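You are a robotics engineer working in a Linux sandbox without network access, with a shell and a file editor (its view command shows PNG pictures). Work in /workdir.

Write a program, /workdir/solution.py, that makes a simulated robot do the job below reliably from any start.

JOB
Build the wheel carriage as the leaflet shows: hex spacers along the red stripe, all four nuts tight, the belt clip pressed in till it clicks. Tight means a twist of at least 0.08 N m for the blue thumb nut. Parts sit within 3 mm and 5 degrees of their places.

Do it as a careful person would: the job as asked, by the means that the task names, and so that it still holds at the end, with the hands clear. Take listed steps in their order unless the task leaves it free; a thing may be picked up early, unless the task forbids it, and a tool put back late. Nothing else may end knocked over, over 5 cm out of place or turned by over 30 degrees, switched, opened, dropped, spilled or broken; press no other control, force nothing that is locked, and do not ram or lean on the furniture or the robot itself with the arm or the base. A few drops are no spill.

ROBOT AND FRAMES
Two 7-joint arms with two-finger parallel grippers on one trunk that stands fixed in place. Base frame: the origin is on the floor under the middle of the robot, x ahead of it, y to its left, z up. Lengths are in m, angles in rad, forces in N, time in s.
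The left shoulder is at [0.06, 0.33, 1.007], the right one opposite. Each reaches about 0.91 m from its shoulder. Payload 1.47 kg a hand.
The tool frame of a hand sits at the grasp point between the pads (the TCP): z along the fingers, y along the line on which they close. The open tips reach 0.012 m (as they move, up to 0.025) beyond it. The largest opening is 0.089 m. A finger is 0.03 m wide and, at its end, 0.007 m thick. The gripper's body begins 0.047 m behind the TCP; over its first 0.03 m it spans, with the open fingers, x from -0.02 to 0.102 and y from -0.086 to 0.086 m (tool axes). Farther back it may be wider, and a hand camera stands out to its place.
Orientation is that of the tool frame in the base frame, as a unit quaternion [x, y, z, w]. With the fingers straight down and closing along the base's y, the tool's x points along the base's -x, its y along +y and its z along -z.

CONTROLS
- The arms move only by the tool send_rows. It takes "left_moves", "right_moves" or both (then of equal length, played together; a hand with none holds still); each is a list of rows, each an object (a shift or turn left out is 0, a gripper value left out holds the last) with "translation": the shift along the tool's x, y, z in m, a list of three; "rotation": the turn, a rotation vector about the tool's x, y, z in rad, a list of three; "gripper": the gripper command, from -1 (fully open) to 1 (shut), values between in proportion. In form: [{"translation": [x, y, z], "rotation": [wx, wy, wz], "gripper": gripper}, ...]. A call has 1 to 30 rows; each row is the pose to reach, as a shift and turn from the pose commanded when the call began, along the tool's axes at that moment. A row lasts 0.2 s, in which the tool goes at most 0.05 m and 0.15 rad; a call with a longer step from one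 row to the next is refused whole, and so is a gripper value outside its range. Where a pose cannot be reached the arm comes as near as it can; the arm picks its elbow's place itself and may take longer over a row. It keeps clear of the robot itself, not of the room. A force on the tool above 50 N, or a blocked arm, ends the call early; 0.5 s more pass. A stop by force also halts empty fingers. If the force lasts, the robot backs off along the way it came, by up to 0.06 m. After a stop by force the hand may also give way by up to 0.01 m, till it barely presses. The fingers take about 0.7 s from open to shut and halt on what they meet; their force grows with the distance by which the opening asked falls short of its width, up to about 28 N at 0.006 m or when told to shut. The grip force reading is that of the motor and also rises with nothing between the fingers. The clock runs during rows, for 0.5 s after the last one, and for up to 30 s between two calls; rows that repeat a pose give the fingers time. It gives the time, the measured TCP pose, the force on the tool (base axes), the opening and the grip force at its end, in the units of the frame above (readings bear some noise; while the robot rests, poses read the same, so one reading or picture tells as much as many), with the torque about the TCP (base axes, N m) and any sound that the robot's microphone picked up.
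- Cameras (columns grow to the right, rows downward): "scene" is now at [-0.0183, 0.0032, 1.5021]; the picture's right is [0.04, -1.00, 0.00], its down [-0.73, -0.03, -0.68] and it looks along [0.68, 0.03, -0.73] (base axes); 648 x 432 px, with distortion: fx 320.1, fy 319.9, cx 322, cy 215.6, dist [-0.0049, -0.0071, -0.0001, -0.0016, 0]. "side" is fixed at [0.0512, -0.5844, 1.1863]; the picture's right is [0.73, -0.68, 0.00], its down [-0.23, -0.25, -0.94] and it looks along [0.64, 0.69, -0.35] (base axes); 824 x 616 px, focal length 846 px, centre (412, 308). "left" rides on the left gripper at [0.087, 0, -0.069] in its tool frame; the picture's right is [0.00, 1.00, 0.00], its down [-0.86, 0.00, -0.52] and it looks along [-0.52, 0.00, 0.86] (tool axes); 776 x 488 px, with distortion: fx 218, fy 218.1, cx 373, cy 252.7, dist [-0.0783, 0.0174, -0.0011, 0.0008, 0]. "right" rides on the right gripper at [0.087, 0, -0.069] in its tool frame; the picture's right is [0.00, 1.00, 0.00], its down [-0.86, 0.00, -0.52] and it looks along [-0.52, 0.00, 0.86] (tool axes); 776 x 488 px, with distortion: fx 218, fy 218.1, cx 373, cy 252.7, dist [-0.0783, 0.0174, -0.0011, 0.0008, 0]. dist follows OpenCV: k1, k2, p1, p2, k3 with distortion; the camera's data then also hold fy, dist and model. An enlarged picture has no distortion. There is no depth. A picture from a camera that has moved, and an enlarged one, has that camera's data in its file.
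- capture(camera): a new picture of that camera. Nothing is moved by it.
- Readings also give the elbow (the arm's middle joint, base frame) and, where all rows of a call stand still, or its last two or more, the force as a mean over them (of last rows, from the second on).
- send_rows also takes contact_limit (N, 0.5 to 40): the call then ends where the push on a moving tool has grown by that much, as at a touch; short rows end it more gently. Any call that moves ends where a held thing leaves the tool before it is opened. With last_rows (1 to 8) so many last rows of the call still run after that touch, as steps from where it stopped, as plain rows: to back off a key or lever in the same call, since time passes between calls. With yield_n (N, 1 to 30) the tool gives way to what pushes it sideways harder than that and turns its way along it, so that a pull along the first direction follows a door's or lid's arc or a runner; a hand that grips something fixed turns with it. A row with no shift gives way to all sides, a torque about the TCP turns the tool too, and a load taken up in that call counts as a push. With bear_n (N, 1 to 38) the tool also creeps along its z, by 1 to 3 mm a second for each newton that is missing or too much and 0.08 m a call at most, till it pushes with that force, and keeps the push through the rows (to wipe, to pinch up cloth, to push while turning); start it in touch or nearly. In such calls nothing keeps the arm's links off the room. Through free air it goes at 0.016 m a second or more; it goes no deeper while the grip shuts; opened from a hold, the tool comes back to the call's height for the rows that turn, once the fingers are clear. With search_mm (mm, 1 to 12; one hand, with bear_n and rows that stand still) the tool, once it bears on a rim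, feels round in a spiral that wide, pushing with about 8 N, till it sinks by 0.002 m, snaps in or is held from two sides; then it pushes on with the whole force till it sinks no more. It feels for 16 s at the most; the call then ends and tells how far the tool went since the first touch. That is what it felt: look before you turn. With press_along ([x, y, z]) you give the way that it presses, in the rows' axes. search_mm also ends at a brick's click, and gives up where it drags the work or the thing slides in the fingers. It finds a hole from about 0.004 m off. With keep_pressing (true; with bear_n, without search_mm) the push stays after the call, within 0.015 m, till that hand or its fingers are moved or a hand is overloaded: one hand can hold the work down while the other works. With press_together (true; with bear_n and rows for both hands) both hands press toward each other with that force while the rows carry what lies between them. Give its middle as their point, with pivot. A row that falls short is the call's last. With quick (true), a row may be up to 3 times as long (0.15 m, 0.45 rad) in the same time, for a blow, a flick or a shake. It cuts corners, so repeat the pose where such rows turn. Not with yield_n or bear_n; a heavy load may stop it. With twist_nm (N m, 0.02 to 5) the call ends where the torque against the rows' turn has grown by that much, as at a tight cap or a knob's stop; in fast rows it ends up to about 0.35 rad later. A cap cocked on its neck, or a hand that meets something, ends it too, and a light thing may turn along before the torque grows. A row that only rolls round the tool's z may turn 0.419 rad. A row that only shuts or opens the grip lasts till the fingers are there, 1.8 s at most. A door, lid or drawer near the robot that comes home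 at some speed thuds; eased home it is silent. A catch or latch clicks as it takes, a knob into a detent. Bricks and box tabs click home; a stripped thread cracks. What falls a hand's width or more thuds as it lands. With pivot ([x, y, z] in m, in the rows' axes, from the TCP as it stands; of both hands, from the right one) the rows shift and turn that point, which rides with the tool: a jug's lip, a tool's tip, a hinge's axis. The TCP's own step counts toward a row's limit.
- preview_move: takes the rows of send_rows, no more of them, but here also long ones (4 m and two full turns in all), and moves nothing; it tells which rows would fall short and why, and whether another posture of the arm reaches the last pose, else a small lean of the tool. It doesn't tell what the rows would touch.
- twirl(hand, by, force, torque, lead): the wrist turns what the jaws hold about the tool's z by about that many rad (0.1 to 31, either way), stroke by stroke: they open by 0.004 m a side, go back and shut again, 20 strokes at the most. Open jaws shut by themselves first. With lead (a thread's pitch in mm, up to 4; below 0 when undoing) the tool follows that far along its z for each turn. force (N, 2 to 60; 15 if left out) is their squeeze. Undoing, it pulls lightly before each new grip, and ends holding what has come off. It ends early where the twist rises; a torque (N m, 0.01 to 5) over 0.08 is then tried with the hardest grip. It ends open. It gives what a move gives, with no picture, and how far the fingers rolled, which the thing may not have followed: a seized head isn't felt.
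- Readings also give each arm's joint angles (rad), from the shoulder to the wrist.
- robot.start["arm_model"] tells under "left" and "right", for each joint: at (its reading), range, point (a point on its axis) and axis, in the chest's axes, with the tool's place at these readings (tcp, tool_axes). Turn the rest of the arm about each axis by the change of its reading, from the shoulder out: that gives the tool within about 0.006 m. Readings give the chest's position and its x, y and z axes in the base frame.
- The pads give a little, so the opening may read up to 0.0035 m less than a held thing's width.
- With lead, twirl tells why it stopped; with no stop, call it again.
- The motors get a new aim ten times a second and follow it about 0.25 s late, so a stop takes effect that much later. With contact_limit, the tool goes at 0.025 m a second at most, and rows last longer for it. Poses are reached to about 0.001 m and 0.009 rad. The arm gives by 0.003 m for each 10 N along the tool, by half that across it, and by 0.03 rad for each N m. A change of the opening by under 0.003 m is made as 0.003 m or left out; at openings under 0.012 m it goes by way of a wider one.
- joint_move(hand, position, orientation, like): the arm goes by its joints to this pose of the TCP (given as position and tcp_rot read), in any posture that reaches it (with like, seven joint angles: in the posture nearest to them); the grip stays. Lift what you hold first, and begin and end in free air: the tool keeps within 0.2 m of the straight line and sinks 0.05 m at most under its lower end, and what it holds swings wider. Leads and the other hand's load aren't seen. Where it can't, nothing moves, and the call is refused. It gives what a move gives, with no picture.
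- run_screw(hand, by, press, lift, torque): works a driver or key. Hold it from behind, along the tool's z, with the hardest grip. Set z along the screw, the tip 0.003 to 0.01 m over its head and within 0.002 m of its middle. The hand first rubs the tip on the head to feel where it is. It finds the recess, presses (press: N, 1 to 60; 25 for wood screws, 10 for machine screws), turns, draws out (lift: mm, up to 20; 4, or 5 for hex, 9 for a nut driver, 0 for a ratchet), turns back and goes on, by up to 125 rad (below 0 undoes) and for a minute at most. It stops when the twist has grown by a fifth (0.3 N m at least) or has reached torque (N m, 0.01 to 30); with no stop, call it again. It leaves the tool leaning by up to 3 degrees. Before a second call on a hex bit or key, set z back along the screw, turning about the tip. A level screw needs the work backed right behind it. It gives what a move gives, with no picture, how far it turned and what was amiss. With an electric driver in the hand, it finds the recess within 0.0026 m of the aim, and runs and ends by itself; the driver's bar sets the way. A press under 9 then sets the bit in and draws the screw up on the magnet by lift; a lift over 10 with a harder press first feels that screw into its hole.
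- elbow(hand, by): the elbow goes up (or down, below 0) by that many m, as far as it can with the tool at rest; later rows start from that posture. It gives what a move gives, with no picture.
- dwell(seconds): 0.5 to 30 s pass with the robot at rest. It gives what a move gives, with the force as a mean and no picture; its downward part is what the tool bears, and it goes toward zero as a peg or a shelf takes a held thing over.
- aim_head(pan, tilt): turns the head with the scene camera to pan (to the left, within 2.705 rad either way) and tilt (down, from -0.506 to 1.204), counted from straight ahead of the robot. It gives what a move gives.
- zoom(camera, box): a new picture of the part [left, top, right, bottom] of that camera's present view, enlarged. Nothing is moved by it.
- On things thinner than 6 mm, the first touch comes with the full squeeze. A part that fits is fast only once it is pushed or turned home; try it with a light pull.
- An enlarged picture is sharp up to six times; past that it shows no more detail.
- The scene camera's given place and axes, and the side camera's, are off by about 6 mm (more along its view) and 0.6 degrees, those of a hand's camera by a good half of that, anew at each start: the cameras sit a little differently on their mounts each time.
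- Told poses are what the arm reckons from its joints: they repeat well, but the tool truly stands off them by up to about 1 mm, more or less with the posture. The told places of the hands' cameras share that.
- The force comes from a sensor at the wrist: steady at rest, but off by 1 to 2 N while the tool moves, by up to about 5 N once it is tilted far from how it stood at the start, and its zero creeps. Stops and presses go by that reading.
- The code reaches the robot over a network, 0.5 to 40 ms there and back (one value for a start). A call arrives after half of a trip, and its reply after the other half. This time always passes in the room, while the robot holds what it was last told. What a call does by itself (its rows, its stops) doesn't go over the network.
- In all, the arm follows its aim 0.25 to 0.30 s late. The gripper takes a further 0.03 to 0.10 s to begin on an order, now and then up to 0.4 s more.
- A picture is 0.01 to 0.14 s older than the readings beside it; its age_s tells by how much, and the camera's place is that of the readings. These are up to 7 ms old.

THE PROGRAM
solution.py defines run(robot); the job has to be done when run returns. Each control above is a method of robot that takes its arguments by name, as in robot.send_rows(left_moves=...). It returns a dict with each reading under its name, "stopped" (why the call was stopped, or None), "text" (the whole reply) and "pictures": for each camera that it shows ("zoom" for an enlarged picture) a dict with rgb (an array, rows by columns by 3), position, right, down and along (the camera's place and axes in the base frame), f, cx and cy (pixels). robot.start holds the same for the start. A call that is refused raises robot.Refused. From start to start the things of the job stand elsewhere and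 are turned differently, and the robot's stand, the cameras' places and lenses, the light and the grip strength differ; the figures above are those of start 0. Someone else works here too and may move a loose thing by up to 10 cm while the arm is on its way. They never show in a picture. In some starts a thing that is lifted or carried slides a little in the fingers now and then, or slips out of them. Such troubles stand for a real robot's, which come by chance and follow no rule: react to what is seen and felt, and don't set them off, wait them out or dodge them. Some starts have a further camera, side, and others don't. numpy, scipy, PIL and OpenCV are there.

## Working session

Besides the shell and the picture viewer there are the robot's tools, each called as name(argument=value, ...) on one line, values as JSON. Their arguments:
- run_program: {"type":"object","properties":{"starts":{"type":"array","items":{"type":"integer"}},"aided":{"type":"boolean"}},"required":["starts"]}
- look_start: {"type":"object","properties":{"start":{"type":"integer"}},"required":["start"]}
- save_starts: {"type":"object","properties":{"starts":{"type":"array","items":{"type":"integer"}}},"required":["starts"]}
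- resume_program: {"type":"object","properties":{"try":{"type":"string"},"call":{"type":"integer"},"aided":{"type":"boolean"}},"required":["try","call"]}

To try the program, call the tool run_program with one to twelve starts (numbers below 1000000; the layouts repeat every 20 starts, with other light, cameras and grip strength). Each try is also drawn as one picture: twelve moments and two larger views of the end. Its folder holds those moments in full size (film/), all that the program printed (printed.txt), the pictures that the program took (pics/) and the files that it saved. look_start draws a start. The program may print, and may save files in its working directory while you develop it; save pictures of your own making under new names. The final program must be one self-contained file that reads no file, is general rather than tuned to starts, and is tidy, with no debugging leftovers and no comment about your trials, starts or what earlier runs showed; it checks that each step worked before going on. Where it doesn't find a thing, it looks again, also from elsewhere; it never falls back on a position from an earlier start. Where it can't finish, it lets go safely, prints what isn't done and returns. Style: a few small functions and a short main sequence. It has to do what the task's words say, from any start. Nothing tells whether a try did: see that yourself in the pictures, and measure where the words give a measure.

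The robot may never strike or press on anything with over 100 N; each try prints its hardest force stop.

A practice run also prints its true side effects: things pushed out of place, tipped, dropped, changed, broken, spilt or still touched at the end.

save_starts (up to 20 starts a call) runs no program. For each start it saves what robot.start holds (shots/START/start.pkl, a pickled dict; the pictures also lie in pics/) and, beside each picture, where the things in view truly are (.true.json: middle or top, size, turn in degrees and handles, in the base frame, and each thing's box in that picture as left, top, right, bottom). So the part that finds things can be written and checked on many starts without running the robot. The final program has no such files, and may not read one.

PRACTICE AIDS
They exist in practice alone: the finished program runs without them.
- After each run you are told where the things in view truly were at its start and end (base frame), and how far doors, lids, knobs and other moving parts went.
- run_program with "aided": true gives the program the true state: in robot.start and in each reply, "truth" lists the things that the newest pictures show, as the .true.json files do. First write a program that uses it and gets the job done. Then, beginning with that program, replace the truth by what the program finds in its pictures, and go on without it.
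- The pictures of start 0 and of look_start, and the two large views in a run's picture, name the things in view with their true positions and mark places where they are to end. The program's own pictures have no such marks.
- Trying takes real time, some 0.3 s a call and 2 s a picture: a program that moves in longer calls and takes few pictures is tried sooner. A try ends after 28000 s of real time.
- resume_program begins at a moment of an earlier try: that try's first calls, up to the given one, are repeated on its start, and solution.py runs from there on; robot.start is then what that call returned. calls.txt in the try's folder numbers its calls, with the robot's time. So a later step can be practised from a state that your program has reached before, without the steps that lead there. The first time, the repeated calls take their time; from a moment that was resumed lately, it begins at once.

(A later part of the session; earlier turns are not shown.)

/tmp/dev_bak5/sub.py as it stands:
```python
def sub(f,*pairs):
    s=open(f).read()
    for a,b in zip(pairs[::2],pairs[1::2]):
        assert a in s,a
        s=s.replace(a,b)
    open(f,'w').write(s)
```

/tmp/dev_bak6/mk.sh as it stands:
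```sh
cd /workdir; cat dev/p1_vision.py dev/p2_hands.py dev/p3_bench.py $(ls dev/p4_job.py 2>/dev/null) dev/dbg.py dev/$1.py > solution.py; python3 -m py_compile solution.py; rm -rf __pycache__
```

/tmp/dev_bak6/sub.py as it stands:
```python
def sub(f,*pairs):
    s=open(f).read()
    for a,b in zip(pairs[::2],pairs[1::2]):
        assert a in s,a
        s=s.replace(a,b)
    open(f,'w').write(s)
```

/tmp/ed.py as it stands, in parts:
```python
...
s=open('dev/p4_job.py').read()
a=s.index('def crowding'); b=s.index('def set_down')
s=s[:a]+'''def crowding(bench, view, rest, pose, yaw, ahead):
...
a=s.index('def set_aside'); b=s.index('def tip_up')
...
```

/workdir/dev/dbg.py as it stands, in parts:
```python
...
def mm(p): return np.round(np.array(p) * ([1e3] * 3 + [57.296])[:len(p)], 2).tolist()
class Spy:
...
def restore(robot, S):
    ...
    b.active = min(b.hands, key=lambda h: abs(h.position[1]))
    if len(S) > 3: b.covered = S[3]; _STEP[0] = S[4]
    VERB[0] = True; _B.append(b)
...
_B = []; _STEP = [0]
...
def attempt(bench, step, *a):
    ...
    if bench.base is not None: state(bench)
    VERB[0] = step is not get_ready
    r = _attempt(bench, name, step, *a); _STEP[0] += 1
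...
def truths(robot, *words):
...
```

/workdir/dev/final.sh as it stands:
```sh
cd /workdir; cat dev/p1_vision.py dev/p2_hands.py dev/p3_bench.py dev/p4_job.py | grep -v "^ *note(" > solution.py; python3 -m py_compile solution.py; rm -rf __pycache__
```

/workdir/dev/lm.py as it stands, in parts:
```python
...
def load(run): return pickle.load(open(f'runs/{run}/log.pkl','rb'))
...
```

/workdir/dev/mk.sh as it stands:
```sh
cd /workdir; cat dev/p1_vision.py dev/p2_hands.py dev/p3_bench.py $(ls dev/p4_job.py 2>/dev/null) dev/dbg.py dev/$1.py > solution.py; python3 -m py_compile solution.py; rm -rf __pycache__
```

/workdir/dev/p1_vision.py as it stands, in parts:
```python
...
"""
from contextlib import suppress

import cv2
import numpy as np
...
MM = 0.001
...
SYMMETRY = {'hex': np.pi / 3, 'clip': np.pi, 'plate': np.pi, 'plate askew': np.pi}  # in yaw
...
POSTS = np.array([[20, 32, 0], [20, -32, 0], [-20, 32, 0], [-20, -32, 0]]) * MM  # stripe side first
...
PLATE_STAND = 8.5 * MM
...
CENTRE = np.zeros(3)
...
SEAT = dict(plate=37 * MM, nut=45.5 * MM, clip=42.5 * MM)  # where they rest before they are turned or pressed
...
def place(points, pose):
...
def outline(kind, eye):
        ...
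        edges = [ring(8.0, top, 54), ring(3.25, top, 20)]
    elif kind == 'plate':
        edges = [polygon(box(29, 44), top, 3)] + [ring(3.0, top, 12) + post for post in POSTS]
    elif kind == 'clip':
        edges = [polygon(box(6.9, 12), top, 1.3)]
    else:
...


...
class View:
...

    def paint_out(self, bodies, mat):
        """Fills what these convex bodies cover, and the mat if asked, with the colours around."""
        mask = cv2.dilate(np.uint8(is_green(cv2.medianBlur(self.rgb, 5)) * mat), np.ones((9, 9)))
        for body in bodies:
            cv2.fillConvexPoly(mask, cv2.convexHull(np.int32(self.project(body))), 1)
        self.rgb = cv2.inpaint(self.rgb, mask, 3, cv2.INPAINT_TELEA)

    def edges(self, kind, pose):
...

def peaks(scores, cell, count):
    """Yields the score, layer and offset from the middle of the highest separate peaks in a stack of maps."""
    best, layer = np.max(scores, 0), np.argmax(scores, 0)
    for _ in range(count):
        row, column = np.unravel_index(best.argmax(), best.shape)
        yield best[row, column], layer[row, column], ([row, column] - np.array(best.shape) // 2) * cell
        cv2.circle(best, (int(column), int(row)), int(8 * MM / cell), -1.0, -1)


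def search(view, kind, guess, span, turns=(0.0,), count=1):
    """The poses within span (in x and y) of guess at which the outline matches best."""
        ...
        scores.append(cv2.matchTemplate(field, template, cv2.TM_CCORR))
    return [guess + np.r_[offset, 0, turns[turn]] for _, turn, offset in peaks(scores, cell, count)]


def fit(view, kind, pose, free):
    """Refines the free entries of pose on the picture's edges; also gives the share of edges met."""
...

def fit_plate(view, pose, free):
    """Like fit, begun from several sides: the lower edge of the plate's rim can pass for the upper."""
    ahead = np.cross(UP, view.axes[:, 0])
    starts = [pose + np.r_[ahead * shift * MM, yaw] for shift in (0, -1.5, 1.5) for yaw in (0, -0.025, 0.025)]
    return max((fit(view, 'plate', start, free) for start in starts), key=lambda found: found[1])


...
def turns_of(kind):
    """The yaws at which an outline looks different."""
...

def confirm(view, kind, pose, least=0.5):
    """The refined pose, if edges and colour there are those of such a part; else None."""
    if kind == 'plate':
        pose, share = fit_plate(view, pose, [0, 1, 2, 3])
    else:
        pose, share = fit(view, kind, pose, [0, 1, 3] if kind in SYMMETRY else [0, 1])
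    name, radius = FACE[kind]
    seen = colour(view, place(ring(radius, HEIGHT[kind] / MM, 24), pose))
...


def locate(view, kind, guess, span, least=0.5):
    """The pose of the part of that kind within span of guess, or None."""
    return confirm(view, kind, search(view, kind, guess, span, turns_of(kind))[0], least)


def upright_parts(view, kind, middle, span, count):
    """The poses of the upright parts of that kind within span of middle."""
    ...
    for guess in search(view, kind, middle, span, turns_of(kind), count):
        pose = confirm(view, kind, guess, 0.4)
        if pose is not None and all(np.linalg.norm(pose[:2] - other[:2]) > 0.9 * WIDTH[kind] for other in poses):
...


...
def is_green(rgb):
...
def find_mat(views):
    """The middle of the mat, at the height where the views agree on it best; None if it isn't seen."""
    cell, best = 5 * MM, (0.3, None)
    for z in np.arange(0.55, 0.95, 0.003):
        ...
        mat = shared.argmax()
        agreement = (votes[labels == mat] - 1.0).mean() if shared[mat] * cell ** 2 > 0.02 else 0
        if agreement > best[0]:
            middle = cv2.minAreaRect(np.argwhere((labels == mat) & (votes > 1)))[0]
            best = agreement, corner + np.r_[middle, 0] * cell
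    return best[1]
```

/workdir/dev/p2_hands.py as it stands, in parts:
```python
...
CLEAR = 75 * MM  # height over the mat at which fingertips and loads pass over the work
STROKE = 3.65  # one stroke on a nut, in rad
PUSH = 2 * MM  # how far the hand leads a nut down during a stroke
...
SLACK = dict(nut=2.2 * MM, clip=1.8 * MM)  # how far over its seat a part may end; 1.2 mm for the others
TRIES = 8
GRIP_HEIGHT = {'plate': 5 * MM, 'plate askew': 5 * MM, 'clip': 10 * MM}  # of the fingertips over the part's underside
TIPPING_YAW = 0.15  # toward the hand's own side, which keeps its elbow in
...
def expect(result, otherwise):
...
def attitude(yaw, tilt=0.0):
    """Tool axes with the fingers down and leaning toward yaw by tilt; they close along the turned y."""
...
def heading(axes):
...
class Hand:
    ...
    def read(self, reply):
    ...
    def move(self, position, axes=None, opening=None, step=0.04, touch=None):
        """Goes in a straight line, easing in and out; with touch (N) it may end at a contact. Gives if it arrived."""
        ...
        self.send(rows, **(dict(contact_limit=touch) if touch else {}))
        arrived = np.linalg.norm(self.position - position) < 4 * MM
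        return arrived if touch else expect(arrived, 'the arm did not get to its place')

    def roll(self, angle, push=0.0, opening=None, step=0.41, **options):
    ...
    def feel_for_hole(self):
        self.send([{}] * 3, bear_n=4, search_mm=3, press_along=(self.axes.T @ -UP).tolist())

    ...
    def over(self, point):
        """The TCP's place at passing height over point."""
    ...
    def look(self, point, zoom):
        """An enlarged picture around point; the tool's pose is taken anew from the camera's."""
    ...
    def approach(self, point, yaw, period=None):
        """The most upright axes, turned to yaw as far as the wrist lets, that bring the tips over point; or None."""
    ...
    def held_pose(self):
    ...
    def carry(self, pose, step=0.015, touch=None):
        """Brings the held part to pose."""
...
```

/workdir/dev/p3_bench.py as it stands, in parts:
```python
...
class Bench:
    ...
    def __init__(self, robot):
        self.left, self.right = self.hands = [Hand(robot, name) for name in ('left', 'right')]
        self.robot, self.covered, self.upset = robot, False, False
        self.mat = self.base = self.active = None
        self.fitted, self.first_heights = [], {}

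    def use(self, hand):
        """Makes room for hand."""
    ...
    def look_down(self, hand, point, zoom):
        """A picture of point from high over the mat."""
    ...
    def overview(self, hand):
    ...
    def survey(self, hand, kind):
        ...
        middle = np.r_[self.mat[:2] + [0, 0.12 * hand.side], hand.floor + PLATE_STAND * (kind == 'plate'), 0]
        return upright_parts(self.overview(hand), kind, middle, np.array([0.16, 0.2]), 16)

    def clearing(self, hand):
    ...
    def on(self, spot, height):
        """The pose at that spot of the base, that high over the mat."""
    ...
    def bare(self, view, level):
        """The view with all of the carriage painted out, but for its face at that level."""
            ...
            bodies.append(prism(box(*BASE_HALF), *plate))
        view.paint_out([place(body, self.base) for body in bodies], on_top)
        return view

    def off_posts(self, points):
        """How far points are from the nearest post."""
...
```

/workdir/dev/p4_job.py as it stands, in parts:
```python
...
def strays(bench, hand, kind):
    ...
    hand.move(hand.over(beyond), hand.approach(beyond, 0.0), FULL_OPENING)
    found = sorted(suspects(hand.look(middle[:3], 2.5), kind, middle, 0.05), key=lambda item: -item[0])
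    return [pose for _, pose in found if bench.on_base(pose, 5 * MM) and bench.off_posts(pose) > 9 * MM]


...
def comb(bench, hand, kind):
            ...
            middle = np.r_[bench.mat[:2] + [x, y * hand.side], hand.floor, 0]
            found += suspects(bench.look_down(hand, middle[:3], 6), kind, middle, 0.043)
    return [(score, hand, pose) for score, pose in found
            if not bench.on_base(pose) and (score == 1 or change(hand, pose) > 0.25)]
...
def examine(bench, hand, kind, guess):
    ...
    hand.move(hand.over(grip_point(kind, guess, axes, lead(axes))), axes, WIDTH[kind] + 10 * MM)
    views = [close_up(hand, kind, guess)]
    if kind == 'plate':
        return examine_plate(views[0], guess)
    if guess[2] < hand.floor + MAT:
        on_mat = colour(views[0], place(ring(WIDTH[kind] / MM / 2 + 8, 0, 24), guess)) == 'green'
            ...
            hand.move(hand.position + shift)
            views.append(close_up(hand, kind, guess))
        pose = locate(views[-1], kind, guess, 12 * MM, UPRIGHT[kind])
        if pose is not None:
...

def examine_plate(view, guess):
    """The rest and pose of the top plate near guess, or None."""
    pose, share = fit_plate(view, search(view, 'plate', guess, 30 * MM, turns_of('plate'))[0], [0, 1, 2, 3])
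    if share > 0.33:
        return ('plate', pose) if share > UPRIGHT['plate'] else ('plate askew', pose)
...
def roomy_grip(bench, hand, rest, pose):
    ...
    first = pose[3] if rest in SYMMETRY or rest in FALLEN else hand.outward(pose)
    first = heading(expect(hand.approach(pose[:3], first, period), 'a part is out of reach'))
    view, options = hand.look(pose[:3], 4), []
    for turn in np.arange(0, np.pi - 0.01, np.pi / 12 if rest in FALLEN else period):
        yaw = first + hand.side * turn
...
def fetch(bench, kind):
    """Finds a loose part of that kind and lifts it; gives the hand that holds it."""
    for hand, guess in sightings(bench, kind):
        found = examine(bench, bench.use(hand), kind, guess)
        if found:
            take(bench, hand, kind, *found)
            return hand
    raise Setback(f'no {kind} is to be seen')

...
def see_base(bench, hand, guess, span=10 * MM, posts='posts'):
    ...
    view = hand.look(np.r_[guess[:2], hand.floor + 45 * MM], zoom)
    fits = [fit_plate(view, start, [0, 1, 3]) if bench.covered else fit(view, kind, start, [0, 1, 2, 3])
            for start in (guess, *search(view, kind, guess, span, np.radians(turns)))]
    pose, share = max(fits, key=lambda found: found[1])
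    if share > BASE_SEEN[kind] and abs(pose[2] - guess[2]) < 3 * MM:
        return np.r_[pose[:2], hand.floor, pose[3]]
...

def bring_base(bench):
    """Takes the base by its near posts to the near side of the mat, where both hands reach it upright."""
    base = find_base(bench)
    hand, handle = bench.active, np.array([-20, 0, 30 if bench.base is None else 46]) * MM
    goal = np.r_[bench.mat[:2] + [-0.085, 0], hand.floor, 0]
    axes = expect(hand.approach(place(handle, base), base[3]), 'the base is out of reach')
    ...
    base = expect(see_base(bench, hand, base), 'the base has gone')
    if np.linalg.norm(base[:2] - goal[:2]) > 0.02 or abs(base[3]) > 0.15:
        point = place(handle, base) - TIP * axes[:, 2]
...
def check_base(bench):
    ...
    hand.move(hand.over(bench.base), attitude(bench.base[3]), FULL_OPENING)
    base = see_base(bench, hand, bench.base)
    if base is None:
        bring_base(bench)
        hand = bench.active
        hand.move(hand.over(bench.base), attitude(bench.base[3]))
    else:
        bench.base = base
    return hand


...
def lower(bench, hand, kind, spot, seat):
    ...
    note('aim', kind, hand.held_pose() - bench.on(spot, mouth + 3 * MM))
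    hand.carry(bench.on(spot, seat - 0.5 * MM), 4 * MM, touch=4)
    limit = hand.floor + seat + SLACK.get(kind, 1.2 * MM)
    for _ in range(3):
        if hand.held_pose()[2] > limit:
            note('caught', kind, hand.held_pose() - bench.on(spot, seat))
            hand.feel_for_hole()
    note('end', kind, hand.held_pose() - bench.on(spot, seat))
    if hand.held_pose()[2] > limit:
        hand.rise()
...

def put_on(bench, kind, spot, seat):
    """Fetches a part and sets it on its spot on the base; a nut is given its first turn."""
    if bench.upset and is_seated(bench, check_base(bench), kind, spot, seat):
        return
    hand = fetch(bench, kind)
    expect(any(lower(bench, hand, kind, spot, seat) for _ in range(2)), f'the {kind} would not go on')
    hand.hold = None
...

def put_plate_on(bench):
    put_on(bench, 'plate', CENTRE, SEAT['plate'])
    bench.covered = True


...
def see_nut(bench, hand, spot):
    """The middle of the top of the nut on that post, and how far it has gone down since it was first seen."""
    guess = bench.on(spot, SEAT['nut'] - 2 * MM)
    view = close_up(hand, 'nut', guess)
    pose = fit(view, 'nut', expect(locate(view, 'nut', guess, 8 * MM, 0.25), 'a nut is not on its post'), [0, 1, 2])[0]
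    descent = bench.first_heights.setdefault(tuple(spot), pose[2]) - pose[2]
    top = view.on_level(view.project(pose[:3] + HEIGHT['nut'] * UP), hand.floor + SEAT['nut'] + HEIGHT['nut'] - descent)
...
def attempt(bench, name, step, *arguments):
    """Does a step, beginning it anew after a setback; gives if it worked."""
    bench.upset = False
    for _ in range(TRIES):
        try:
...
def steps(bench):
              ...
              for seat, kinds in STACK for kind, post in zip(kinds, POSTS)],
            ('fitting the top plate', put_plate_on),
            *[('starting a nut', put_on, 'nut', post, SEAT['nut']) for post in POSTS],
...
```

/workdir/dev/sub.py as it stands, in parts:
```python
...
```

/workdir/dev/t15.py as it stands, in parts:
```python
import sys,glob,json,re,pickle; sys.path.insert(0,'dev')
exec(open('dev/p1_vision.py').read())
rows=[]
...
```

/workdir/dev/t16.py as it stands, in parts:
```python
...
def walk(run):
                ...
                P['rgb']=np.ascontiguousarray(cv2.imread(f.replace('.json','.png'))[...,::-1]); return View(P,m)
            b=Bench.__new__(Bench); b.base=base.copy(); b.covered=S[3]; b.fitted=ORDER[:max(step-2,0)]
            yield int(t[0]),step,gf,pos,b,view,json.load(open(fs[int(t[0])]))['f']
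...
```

View /workdir/dev/m.png

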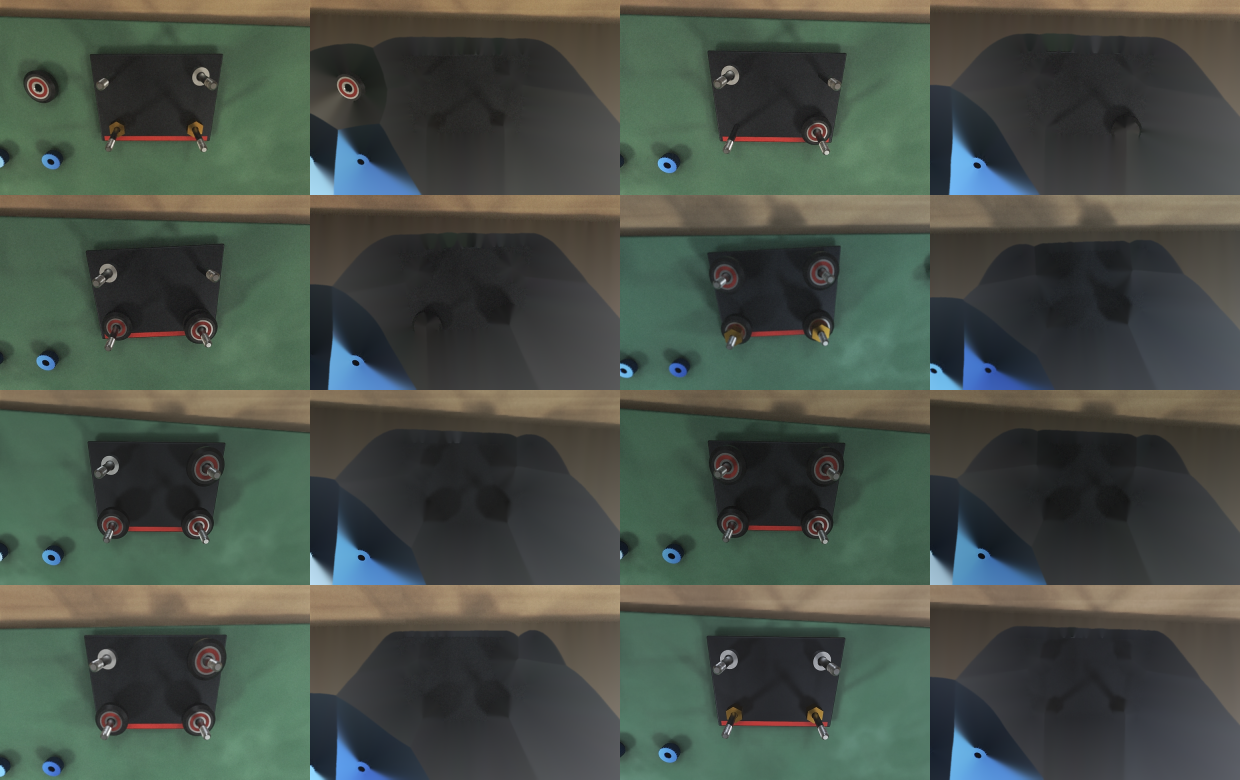

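```bash
cd /workdir; python3 - <<'E'
import sys; sys.path.insert(0,'dev')
from sub import sub
sub('dev/p1_vision.py',
"from contextlib import suppress\n", "from contextlib import suppress\nfrom copy import copy\n",
"""    def paint_out(self, bodies, mat):
        \"\"\"Fills what these convex bodies cover, and the mat if asked, with the colours around.\"\"\"
        mask = cv2.dilate(np.uint8(is_green(cv2.medianBlur(self.rgb, 5)) * mat), np.ones((9, 9)))
""",
"""    def without(self, bodies, mat):
        \"\"\"A copy in which these convex bodies, and the mat if asked, are painted over with the colours around.\"\"\"
        view, mask = copy(self), cv2.dilate(np.uint8(is_green(cv2.medianBlur(self.rgb, 5)) * mat), np.ones((9, 9)))
""",
"""        self.rgb = cv2.inpaint(self.rgb, mask, 3, cv2.INPAINT_TELEA)
""",
"""        view.rgb = cv2.inpaint(self.rgb, mask, 3, cv2.INPAINT_TELEA)
        return view
""")
sub('dev/p2_hands.py',
"TRIES = 8\n", "TRIES = 10\n",
"""        arrived = np.linalg.norm(self.position - position) < 4 * MM
        return arrived if touch else expect(arrived, 'the arm did not get to its place')
""",
"""        short = np.linalg.norm(self.position - position)
        return short < 4 * MM if touch else expect(short < 7 * MM, 'the arm did not get to its place')
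""",
"search_mm=3", "search_mm=2")
sub('dev/p3_bench.py',
"""        self.robot, self.covered, self.upset = robot, False, False
""", """        self.robot, self.upset = robot, False
""",
"""        self.fitted, self.first_heights = [], {}
""",
"""        self.fitted, self.tried, self.first_heights = [], [], {}

    @property
    def covered(self):
        return any(kind == 'plate' for kind, _, _ in self.fitted)
""",
"""        return upright_parts(self.overview(hand), kind, middle, np.array([0.16, 0.2]), 16)
""",
"""        view = self.overview(hand) if self.base is None else self.bare(self.overview(hand), hand.floor)
        return upright_parts(view, kind, middle, np.array([0.16, 0.2]), 16)
""",
"""        view.paint_out([place(body, self.base) for body in bodies], on_top)
        return view
""",
"""        return view.without([place(body, self.base) for body in bodies], on_top)
""")
sub('dev/p4_job.py',
"""    found = sorted(suspects(hand.look(middle[:3], 2.5), kind, middle, 0.05), key=lambda item: -item[0])
""",
"""    view = bench.bare(hand.look(middle[:3], 2.5), middle[2])
    found = sorted(suspects(view, kind, middle, 0.05), key=lambda item: -item[0])
""",
"""            found += suspects(bench.look_down(hand, middle[:3], 6), kind, middle, 0.043)
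""",
"""            found += suspects(bench.bare(bench.look_down(hand, middle[:3], 6), hand.floor), kind, middle, 0.043)
""",
"""    views = [close_up(hand, kind, guess)]
    if kind == 'plate':
        return examine_plate(views[0], guess)
""",
"""    if kind == 'plate':
        return examine_plate(bench, close_up(hand, kind, guess), guess)
    views = [bench.bare(close_up(hand, kind, guess), guess[2])]
""",
"""            views.append(close_up(hand, kind, guess))
""",
"""            views.append(bench.bare(close_up(hand, kind, guess), guess[2]))
""",
"""def examine_plate(view, guess):
    \"\"\"The rest and pose of the top plate near guess, or None.\"\"\"
    pose, share = fit_plate(view, search(view, 'plate', guess, 30 * MM, turns_of('plate'))[0], [0, 1, 2, 3])
""",
"""def examine_plate(bench, view, guess):
    \"\"\"The rest and pose of the top plate near guess, or None.\"\"\"
    starts = [search(view, 'plate', np.r_[guess[:2], z, guess[3]], 30 * MM, turns_of('plate'))[0]
              for z in (guess[2], bench.base[2], bench.base[2] + PLATE_STAND)]
    pose, share = max((fit_plate(view, start, [0, 1, 2, 3]) for start in starts), key=lambda found: found[1])
""",
"""    first = heading(expect(hand.approach(pose[:3], first, period), 'a part is out of reach'))
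    view, options = hand.look(pose[:3], 4), []
""",
"""    axes = expect(hand.approach(pose[:3], first, period), 'a part is out of reach')
    if rest == 'plate':
        return axes, lead(axes)
    first, view, options = heading(axes), hand.look(pose[:3], 4), []
""",
"""    for hand, guess in sightings(bench, kind):
        found = examine(bench, bench.use(hand), kind, guess)
        if found:
""",
"""    for hand, guess in sightings(bench, kind):
        bench.tried.append(guess)
        hopeless = sum(np.linalg.norm(guess[:3] - other[:3]) < 10 * MM for other in bench.tried) > 4
        found = None if hopeless else examine(bench, bench.use(hand), kind, guess)
        if found:
""",
"30 if bench.base is None else 46", "30 if bench.base is None else 37",
"""    base = see_base(bench, hand, bench.base)
    if base is None:
        bring_base(bench)
        hand = bench.active
        hand.move(hand.over(bench.base), attitude(bench.base[3]))
    else:
        bench.base = base
    return hand
""",
"""    base = see_base(bench, hand, bench.base)
    bench.base = bench.base if base is None else base
    if base is None or is_astray(bench, base, 25 * MM, 0.3):
        bring_base(bench)
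        hand = bench.active
        hand.move(hand.over(bench.base), attitude(bench.base[3]))
    return hand
""",
"""def bring_base(bench):
""",
"""def is_astray(bench, base, shift, turn):
    return np.linalg.norm(base[:2] - bench.mat[:2] - WORKPLACE) > shift or abs(base[3]) > turn


def bring_base(bench):
""",
"goal = np.r_[bench.mat[:2] + [-0.085, 0], hand.floor, 0]", "goal = np.r_[bench.mat[:2] + WORKPLACE, hand.floor, 0]",
"    if np.linalg.norm(base[:2] - goal[:2]) > 0.02 or abs(base[3]) > 0.15:", "    if is_astray(bench, base, 20 * MM, 0.15):",
"""    hand.carry(bench.on(spot, seat - 0.5 * MM), 4 * MM, touch=4)
    limit = hand.floor + seat + SLACK.get(kind, 1.2 * MM)
    for _ in range(3):
""",
"""    limit = hand.floor + seat + SLACK.get(kind, 1.2 * MM)
    for force in (4, 6, 8):
        if hand.held_pose()[2] > limit:
            note('push', (kind, force), hand.held_pose() - bench.on(spot, seat))
            hand.carry(bench.on(spot, seat - 0.5 * MM), 4 * MM, touch=force)
    for _ in range(3):
""",
"""def put_on(bench, kind, spot, seat):
    \"\"\"Fetches a part and sets it on its spot on the base; a nut is given its first turn.\"\"\"
    if bench.upset and is_seated(bench, check_base(bench), kind, spot, seat):
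        return
""",
"""def fetch_and_seat(bench, kind, spot, seat):
    \"\"\"Fetches a part and sets it on its spot on the base; a nut is given its first turn.\"\"\"
""",
"""def put_plate_on(bench):
    put_on(bench, 'plate', CENTRE, SEAT['plate'])
    bench.covered = True
""",
"""def put_on(bench, kind, spot, seat):
    \"\"\"Fits a part, unless a look after a setback shows that it is on.\"\"\"
    if not (bench.upset and is_seated(bench, check_base(bench), kind, spot, seat)):
        fetch_and_seat(bench, kind, spot, seat)
    bench.fitted.append((kind, spot, seat))
""",
"('fitting the top plate', put_plate_on)", "('fitting the top plate', put_on, 'plate', CENTRE, SEAT['plate'])",
"""    bench.upset = False
    for _ in range(TRIES):""", """    bench.upset, bench.tried = False, []
    for _ in range(TRIES):""")
sub('dev/p2_hands.py', "STROKE = 3.65", "WORKPLACE = np.array([-0.085, 0])  # of the base, from the mat's middle\nSTROKE = 3.65")
sub('dev/dbg.py', "if len(S) > 3: b.covered = S[3]; _STEP[0] = S[4]", "_STEP[0] = S[4]; b.fitted = [s[2:] for s in steps(b)[:S[4]] if s[1] is put_on]")
sub('dev/t16.py', "b.covered=S[3]; ", "")
E
grep -B14 "SETBACK.*not on its post" runs/028_start25/log.txt | head -7 | cut -c1-150; python3 dev/lm.py 028_start25 2 0.7 434 $(grep -B1 " fit nut" runs/028_start25/log.txt | awk '$2=="zoom" && $1>441{print $1; exit}')
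```

```text
429 send_rows left 30  p [575.3, 237.7, 962.3] e [-89.9, -0.3, 0.3] F [0.0, -0.4, 0.1] T [0.06, 0.0, -0.02] w 88.9 0.1 el [0.16, 0.32, 1.29] q7 1.761 
430 send_rows right 11  p [607.3, -108.7, 857.3] e [79.6, -37.3, -0.3] F [0.3, -0.5, 0.2] T [0.05, 0.02, 0.03] w 80.0 0.0 el [0.24, -0.38, 1.24] q7 1.
431 send_rows right 16 {'contact_limit': 3} p [615.7, -61.0, 792.0] e [79.1, -37.4, -0.3] F [0.4, -0.5, 0.3] T [0.04, 0.03, 0.05] w 80.0 0.1 el [0.29,
432 send_rows right 1  p [615.7, -61.1, 792.1] e [79.2, -37.5, -0.3] F [0.2, -0.6, 0.2] T [0.06, 0.01, 0.05] w 58.1 27.8 el [0.29, -0.36, 1.2] q7 1.58
433 send_rows left 14  p [652.2, 22.6, 846.1] e [-100.6, 0.2, -0.4] F [-0.3, 0.1, 0.3] T [-0.03, -0.04, 0.0] w 21.5 0.0 el [0.29, 0.23, 1.17] q7 1.948
434 zoom left 
    fit nut [652.66, 18.43, 790.83, -10.83] share 0.22
```

View /workdir/dev/m.png

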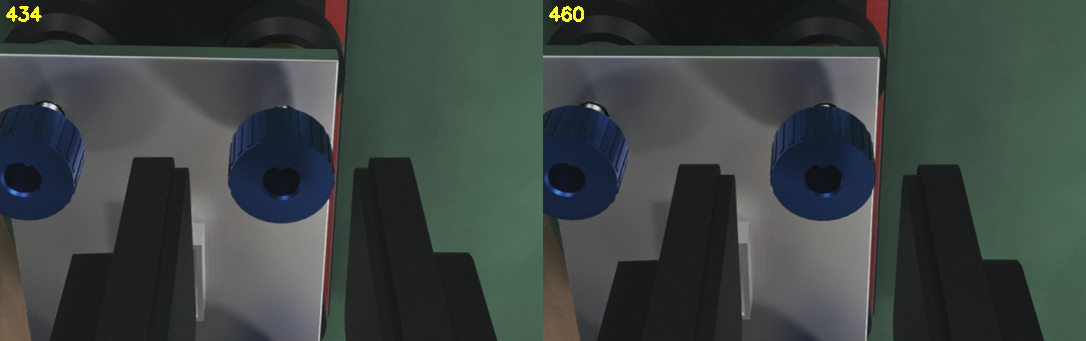

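```bash
cd /workdir; python3 - <<'E'
import sys; sys.path.insert(0,'dev')
from sub import sub
sub('dev/p1_vision.py',
"def peaks(scores, cell, count):", "def peaks(scores, cell, count, apart=8 * MM):",
"int(8 * MM / cell), -1.0, -1)", "int(apart / cell), -1.0, -1)",
"def search(view, kind, guess, span, turns=(0.0,), count=1):", "def search(view, kind, guess, span, turns=(0.0,), count=1, apart=8 * MM):",
"for _, turn, offset in peaks(scores, cell, count)]", "for _, turn, offset in peaks(scores, cell, count, apart)]",
"""def confirm(view, kind, pose, least=0.5):
    \"\"\"The refined pose, if edges and colour there are those of such a part; else None.\"\"\"
    if kind == 'plate':
        pose, share = fit_plate(view, pose, [0, 1, 2, 3])
    else:
        pose, share = fit(view, kind, pose, [0, 1, 3] if kind in SYMMETRY else [0, 1])
""",
"""def confirm(view, kind, guesses, least):
    \"\"\"The best pose refined from these, if edges and colour there are those of such a part; else None.\"\"\"
    if kind == 'plate':
        pose, share = fit_plate(view, guesses[0], [0, 1, 2, 3])
    else:
        pose, share = best(fit(view, kind, guess, [0, 1, 3] if kind in SYMMETRY else [0, 1]) for guess in guesses)
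""",
"confirm(view, kind, search(view, kind, guess, span, turns_of(kind))[0], least)", "confirm(view, kind, search(view, kind, guess, span, turns_of(kind), 3, 2 * MM), least)",
"confirm(view, kind, guess, 0.4)", "confirm(view, kind, [guess], 0.4)",
"""def fit_plate(view, pose, free):
""", """def best(fits):
    return max(fits, key=lambda found: found[1])


def fit_plate(view, pose, free):
""",
"return max((fit(view, 'plate', start, free) for start in starts), key=lambda found: found[1])", "return best(fit(view, 'plate', start, free) for start in starts)",
"    best, layer = np.max(scores, 0), np.argmax(scores, 0)", "    top, layer = np.max(scores, 0), np.argmax(scores, 0)",
"np.unravel_index(best.argmax(), best.shape)", "np.unravel_index(top.argmax(), top.shape)",
"yield best[row, column], layer[row, column], ([row, column] - np.array(best.shape) // 2) * cell", "yield top[row, column], layer[row, column], ([row, column] - np.array(top.shape) // 2) * cell",
"cv2.circle(best,", "cv2.circle(top,",
"cell, best = 5 * MM, (0.3, None)", "cell, found = 5 * MM, [(None, 0.3)]",
"""        agreement = (votes[labels == mat] - 1.0).mean() if shared[mat] * cell ** 2 > 0.02 else 0
        if agreement > best[0]:
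            middle = cv2.minAreaRect(np.argwhere((labels == mat) & (votes > 1)))[0]
            best = agreement, corner + np.r_[middle, 0] * cell
    return best[1]""",
"""        if shared[mat] * cell ** 2 > 0.02:
            middle = cv2.minAreaRect(np.argwhere((labels == mat) & (votes > 1)))[0]
            found.append((corner + np.r_[middle, 0] * cell, (votes[labels == mat] - 1.0).mean()))
    return best(found)[0]""")
sub('dev/p4_job.py',
"max((fit_plate(view, start, [0, 1, 2, 3]) for start in starts), key=lambda found: found[1])", "best(fit_plate(view, start, [0, 1, 2, 3]) for start in starts)",
"""    fits = [fit_plate(view, start, [0, 1, 3]) if bench.covered else fit(view, kind, start, [0, 1, 2, 3])
            for start in (guess, *search(view, kind, guess, span, np.radians(turns)))]
    pose, share = max(fits, key=lambda found: found[1])
""",
"""    pose, share = best(fit_plate(view, start, [0, 1, 3]) if bench.covered else fit(view, kind, start, [0, 1, 2, 3])
                       for start in (guess, *search(view, kind, guess, span, np.radians(turns))))
""")
E
cat > dev/t17.py <<'E'
exec(open('dev/t16.py').read().split("if __name__")[0])
for run in sys.argv[1:]:
    out=[]
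    for n,step,gf,pos,b,view,f in walk(run):
        if step in (19,20) and f>1100 and b.off_posts(pos/1e3)<0.006:
            spot=POSTS[np.linalg.norm(place(POSTS,b.base)[:,:2]-pos[:2]/1e3,axis=1).argmin()]
            v=view(); g=b.on(spot,SEAT['nut']-2*MM)
            F=[fit(v,'nut',s,[0,1]) for s in search(v,'nut',g,8*MM,(0.,),3,2*MM)]
            k=int(np.argmax([x[1] for x in F])); p,s=fit(v,'nut',F[k][0],[0,1,2])
            out.append('%s%.2f/%.2f z%.1f'%('*'*k,F[k][1],s,(p[2]-b.base[2])*1e3))
    print(run,' | '.join(out))
E
python3 dev/t17.py 028_start22 028_start23 028_start24 028_start25 028_start27 028_start28 024_start17 024_start18 024_start19 024_start20
```

```text
028_start22 *0.31/0.41 z42.2 | 0.58/0.72 z41.7 | 0.54/0.66 z46.6 | 0.74/0.81 z42.3 | 0.57/0.72 z46.3 | 0.55/0.72 z41.4 | 0.62/0.76 z46.8 | 0.69/0.72 z42.8
028_start23 0.38/0.74 z47.3 | 0.73/0.73 z42.8 | 0.46/0.72 z47.3 | 0.72/0.73 z42.6 | 0.41/0.73 z47.2 | 0.62/0.74 z41.4 | 0.59/0.82 z46.1 | 0.70/0.80 z41.7
028_start24 0.58/0.70 z45.5 | 0.57/0.70 z41.6 | 0.66/0.68 z45.9 | 0.59/0.70 z41.5 | 0.54/0.70 z47.2 | 0.80/0.80 z42.8 | 0.57/0.73 z47.8 | 0.81/0.85 z43.1
028_start25 *0.32/0.34 z40.5 | *0.31/0.31 z43.9 | 0.76/0.76 z43.7 | 0.39/0.62 z48.0 | 0.74/0.74 z43.5 | 0.66/0.74 z46.2 | 0.58/0.64 z41.0 | 0.65/0.81 z45.7 | 0.49/0.77 z41.4
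028_start27 0.54/0.69 z46.4 | 0.61/0.70 z42.2 | 0.45/0.65 z46.6 | 0.68/0.69 z42.4 | 0.70/0.81 z46.2 | 0.68/0.70 z41.7 | 0.69/0.70 z42.0 | 0.62/0.80 z46.3 | 0.76/0.77 z42.3
028_start28 0.50/0.76 z46.4 | 0.61/0.72 z42.1 | 0.50/0.74 z46.2 | 0.57/0.77 z41.6 | 0.59/0.73 z46.1 | 0.65/0.77 z41.5 | 0.66/0.78 z46.1 | 0.68/0.80 z41.3
024_start17 0.50/0.77 z46.4 | 0.64/0.74 z41.9 | 0.57/0.65 z46.1 | 0.68/0.70 z42.1 | 0.53/0.74 z47.0 | 0.76/0.80 z42.7 | 0.59/0.81 z47.4 | 0.85/0.81 z43.0
024_start18 0.57/0.77 z46.1 | 0.68/0.76 z41.8 | 0.59/0.68 z46.6 | 0.69/0.77 z41.7 | 0.55/0.74 z46.7 | 0.77/0.76 z42.7 | 0.43/0.72 z47.1 | 0.72/0.70 z43.2
024_start19 0.49/0.70 z47.0 | 0.72/0.78 z42.5 | 0.50/0.73 z47.3 | 0.78/0.76 z43.2 | 0.58/0.70 z46.3 | 0.73/0.72 z42.4 | 0.55/0.78 z46.7 | 0.69/0.74 z42.4
024_start20 0.34/0.74 z47.8 | 0.76/0.76 z43.6 | 0.45/0.68 z47.7 | 0.65/0.68 z44.4 | 0.68/0.72 z46.1 | 0.64/0.66 z41.9 | 0.59/0.68 z47.4 | 0.68/0.69 z43.2
```

```bash
cd /workdir; python3 - <<'E'
import sys; sys.path.insert(0,'dev')
from sub import sub
sub('dev/p4_job.py',
"""    guess = bench.on(spot, SEAT['nut'] - 2 * MM)
    view = close_up(hand, 'nut', guess)
    pose = fit(view, 'nut', expect(locate(view, 'nut', guess, 8 * MM, 0.25), 'a nut is not on its post'), [0, 1, 2])[0]
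""",
"""    guesses = [bench.on(spot, SEAT['nut'] - down * MM) for down in (2, -2, 0, 4)]
    view = close_up(hand, 'nut', guesses[0])
    pose, share = best(fit(view, 'nut', start, [0, 1, 2])
                       for guess in guesses for start in search(view, 'nut', guess, 8 * MM, count=2, apart=2 * MM))
    expect(share > 0.45, 'a nut is not on its post')
""")
sub('dev/t17.py',
"""            F=[fit(v,'nut',s,[0,1]) for s in search(v,'nut',g,8*MM,(0.,),3,2*MM)]
            k=int(np.argmax([x[1] for x in F])); p,s=fit(v,'nut',F[k][0],[0,1,2])
            out.append('%s%.2f/%.2f z%.1f'%('*'*k,F[k][1],s,(p[2]-b.base[2])*1e3))
""",
"""            p,s=best(fit(v,'nut',st,[0,1,2]) for d in (2,-2,0,4) for st in search(v,'nut',b.on(spot,SEAT['nut']-d*MM),8*MM,count=2,apart=2*MM))
            out.append('%.2f z%.1f'%(s,(p[2]-b.base[2])*1e3))
""")
E
time python3 dev/t17.py 028_start22 028_start23 028_start24 028_start25 028_start27 028_start28 024_start17 024_start18 024_start19 024_start20
```

```text
028_start22 0.68 z46.4 | 0.72 z41.6 | 0.70 z46.7 | 0.81 z42.3 | 0.73 z46.5 | 0.72 z41.4 | 0.76 z46.8 | 0.72 z42.9
028_start23 0.76 z47.3 | 0.74 z42.9 | 0.72 z47.3 | 0.74 z42.6 | 0.73 z47.3 | 0.74 z41.4 | 0.84 z46.1 | 0.80 z41.7
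028_start24 0.70 z45.5 | 0.70 z41.6 | 0.68 z45.9 | 0.70 z41.5 | 0.72 z49.1 | 0.80 z42.8 | 0.73 z47.8 | 0.85 z43.1
028_start25 0.64 z47.8 | 0.66 z47.8 | 0.76 z43.7 | 0.65 z48.0 | 0.74 z43.5 | 0.74 z46.2 | 0.64 z41.0 | 0.82 z45.7 | 0.77 z41.4
028_start27 0.68 z46.4 | 0.70 z42.2 | 0.65 z46.6 | 0.69 z42.4 | 0.81 z46.3 | 0.72 z41.7 | 0.70 z42.0 | 0.80 z46.3 | 0.77 z42.4
028_start28 0.76 z46.3 | 0.70 z42.1 | 0.74 z46.2 | 0.77 z41.6 | 0.74 z46.1 | 0.77 z41.5 | 0.80 z46.1 | 0.81 z41.3
024_start17 0.78 z46.4 | 0.74 z41.9 | 0.65 z46.1 | 0.70 z42.1 | 0.74 z47.1 | 0.82 z42.7 | 0.84 z47.3 | 0.81 z43.0
024_start18 0.77 z46.1 | 0.78 z41.9 | 0.69 z46.5 | 0.77 z41.7 | 0.76 z46.7 | 0.76 z42.7 | 0.72 z47.1 | 0.70 z43.1
024_start19 0.70 z47.0 | 0.78 z42.5 | 0.74 z47.3 | 0.77 z43.1 | 0.70 z46.3 | 0.72 z42.4 | 0.80 z46.7 | 0.72 z42.5
024_start20 0.76 z47.8 | 0.76 z43.6 | 0.69 z47.7 | 0.70 z44.4 | 0.72 z46.0 | 0.68 z41.9 | 0.69 z47.4 | 0.68 z43.2
real	0m21.339s
user	0m19.134s
sys	0m2.320s
```

```bash
cd /workdir; cat > dev/e14.py <<'E'
_line_up, DROPS = line_up, {}
def line_up(b, hand, kind, spot):
    at = DROPS.pop(_STEP[0], None)
    if at is not None:
        hand.carry(b.on(np.r_[at, 0] * MM, CLEAR)); print('DROP', _STEP[0], kind)
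        hand.grip(hand.width + 0.008); b.robot.dwell(seconds=1); hand.look(b.base[:3], 1.3)
        truths(b.robot, kind, 'base'); hand.grip(0)
    return _line_up(b, hand, kind, spot)
@guard
def run(robot):
    robot = Spy(robot); b = Bench(robot); _B.append(b)
    y = [t for t in robot.truth if 'base' in t['name']][0]['centre'][1]
    plans = {-8: ({2: (5, 5), 7: (0, -5), 11: (10, 5)}, 10, 14), -5: ({5: (-5, 0), 9: (-10, -15), 12: (-8, 12)}, 15, 16),
             7: ({16: (5, -22), 18: (-20, 0), 21: (0, -20)}, 19, 99), -13: ({3: (12, -20), 6: (20, 5), 14: (6, 8)}, 13, 16)}
    drops, shove, last = plans[min(plans, key=lambda k: abs(k - y * 1e3))]
    DROPS.update(drops)
    for i, s in enumerate(steps(b)[:last]):
        if i == shove:
            for d in (0.03, -0.03):
                WORKPLACE[1] += d; _STEP[0] = 40; print('SHOVE', attempt(b, check_base), mm(b.base))
        _STEP[0] = i
        if robot.n > 950 or not attempt(b, *s): return print('GAVE UP', i, s[0])
    print('done')
E
python3 - <<'E'
import sys; sys.path.insert(0,'/workdir/dev')
from sub import sub
sub('/workdir/dev/dbg.py', "VERB[0] = step is not get_ready", "VERB[0] = step is not get_ready")
E
sh dev/mk.sh e14; awk 'length>120{print FILENAME": "FNR": "length}' dev/p[1-4]*.py; python3 - <<'E'
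import re,builtins,ast
src=open('/workdir/solution.py').read(); g={}; exec(src,g)
t=ast.parse(src); bound=set(g)|set(dir(builtins))
for f in ast.walk(t):
    if isinstance(f,ast.FunctionDef):
        loc={n.id for n in ast.walk(f) if isinstance(n,ast.Name) and not isinstance(n.ctx,ast.Load)}|{a.arg for n in ast.walk(f) if isinstance(n,ast.arguments) for a in n.args+n.kwonlyargs+[x for x in (n.vararg,n.kwarg) if x]}|{n.name for n in ast.walk(f) if isinstance(n,(ast.FunctionDef,ast.ExceptHandler))}
        u={n.id for n in ast.walk(f) if isinstance(n,ast.Name) and isinstance(n.ctx,ast.Load)}-loc-bound
        sh={n for n in loc if n in g and callable(g[n]) and n!=f.name}
        if u or sh: print(f.name,'undefined',u,'shadows',sh)
import pickle,numpy as np
s=pickle.load(open('/workdir/shots/3/start.pkl','rb'))
print(g['find_mat']([g['View'](s['pictures'][n]) for n in ('scene','left','right')]))
E
```

```text
fit undefined set() shadows {'steps'}
guard undefined set() shadows {'run'}
misses undefined {'brighter', 'targets', 'pose', 'free', 'normals', 'view', 'edges'} shadows set()
misses undefined {'shots', 'first', 'doubt', 'tops'} shadows set()
run undefined {'f'} shadows set()
call undefined {'s', 'name'} shadows set()
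[ 0.7059 -0.0053  0.754 ]
```

```bash
cd /workdir; ls; ls runs | tail -20; wc -l solution.py dev/p*; cat dev/final.sh dev/mk.sh
```

```text
dev
pics
runs
shots
solution.py
start0
025_start17
025_start18
025_start19
025_start20
026_start17
026_start18
026_start19
026_start20
027_start17
027_start18
027_start19
027_start20
028_start21
028_start22
028_start23
028_start24
028_start25
028_start26
028_start27
028_start28
  1291 solution.py
   362 dev/p1_vision.py
   198 dev/p2_hands.py
   115 dev/p3_bench.py
   518 dev/p4_job.py
  2484 total
cd /workdir; cat dev/p1_vision.py dev/p2_hands.py dev/p3_bench.py dev/p4_job.py | grep -v "^ *note(" > solution.py; python3 -m py_compile solution.py; rm -rf __pycache__
cd /workdir; cat dev/p1_vision.py dev/p2_hands.py dev/p3_bench.py $(ls dev/p4_job.py 2>/dev/null) dev/dbg.py dev/$1.py > solution.py; python3 -m py_compile solution.py; rm -rf __pycache__
```

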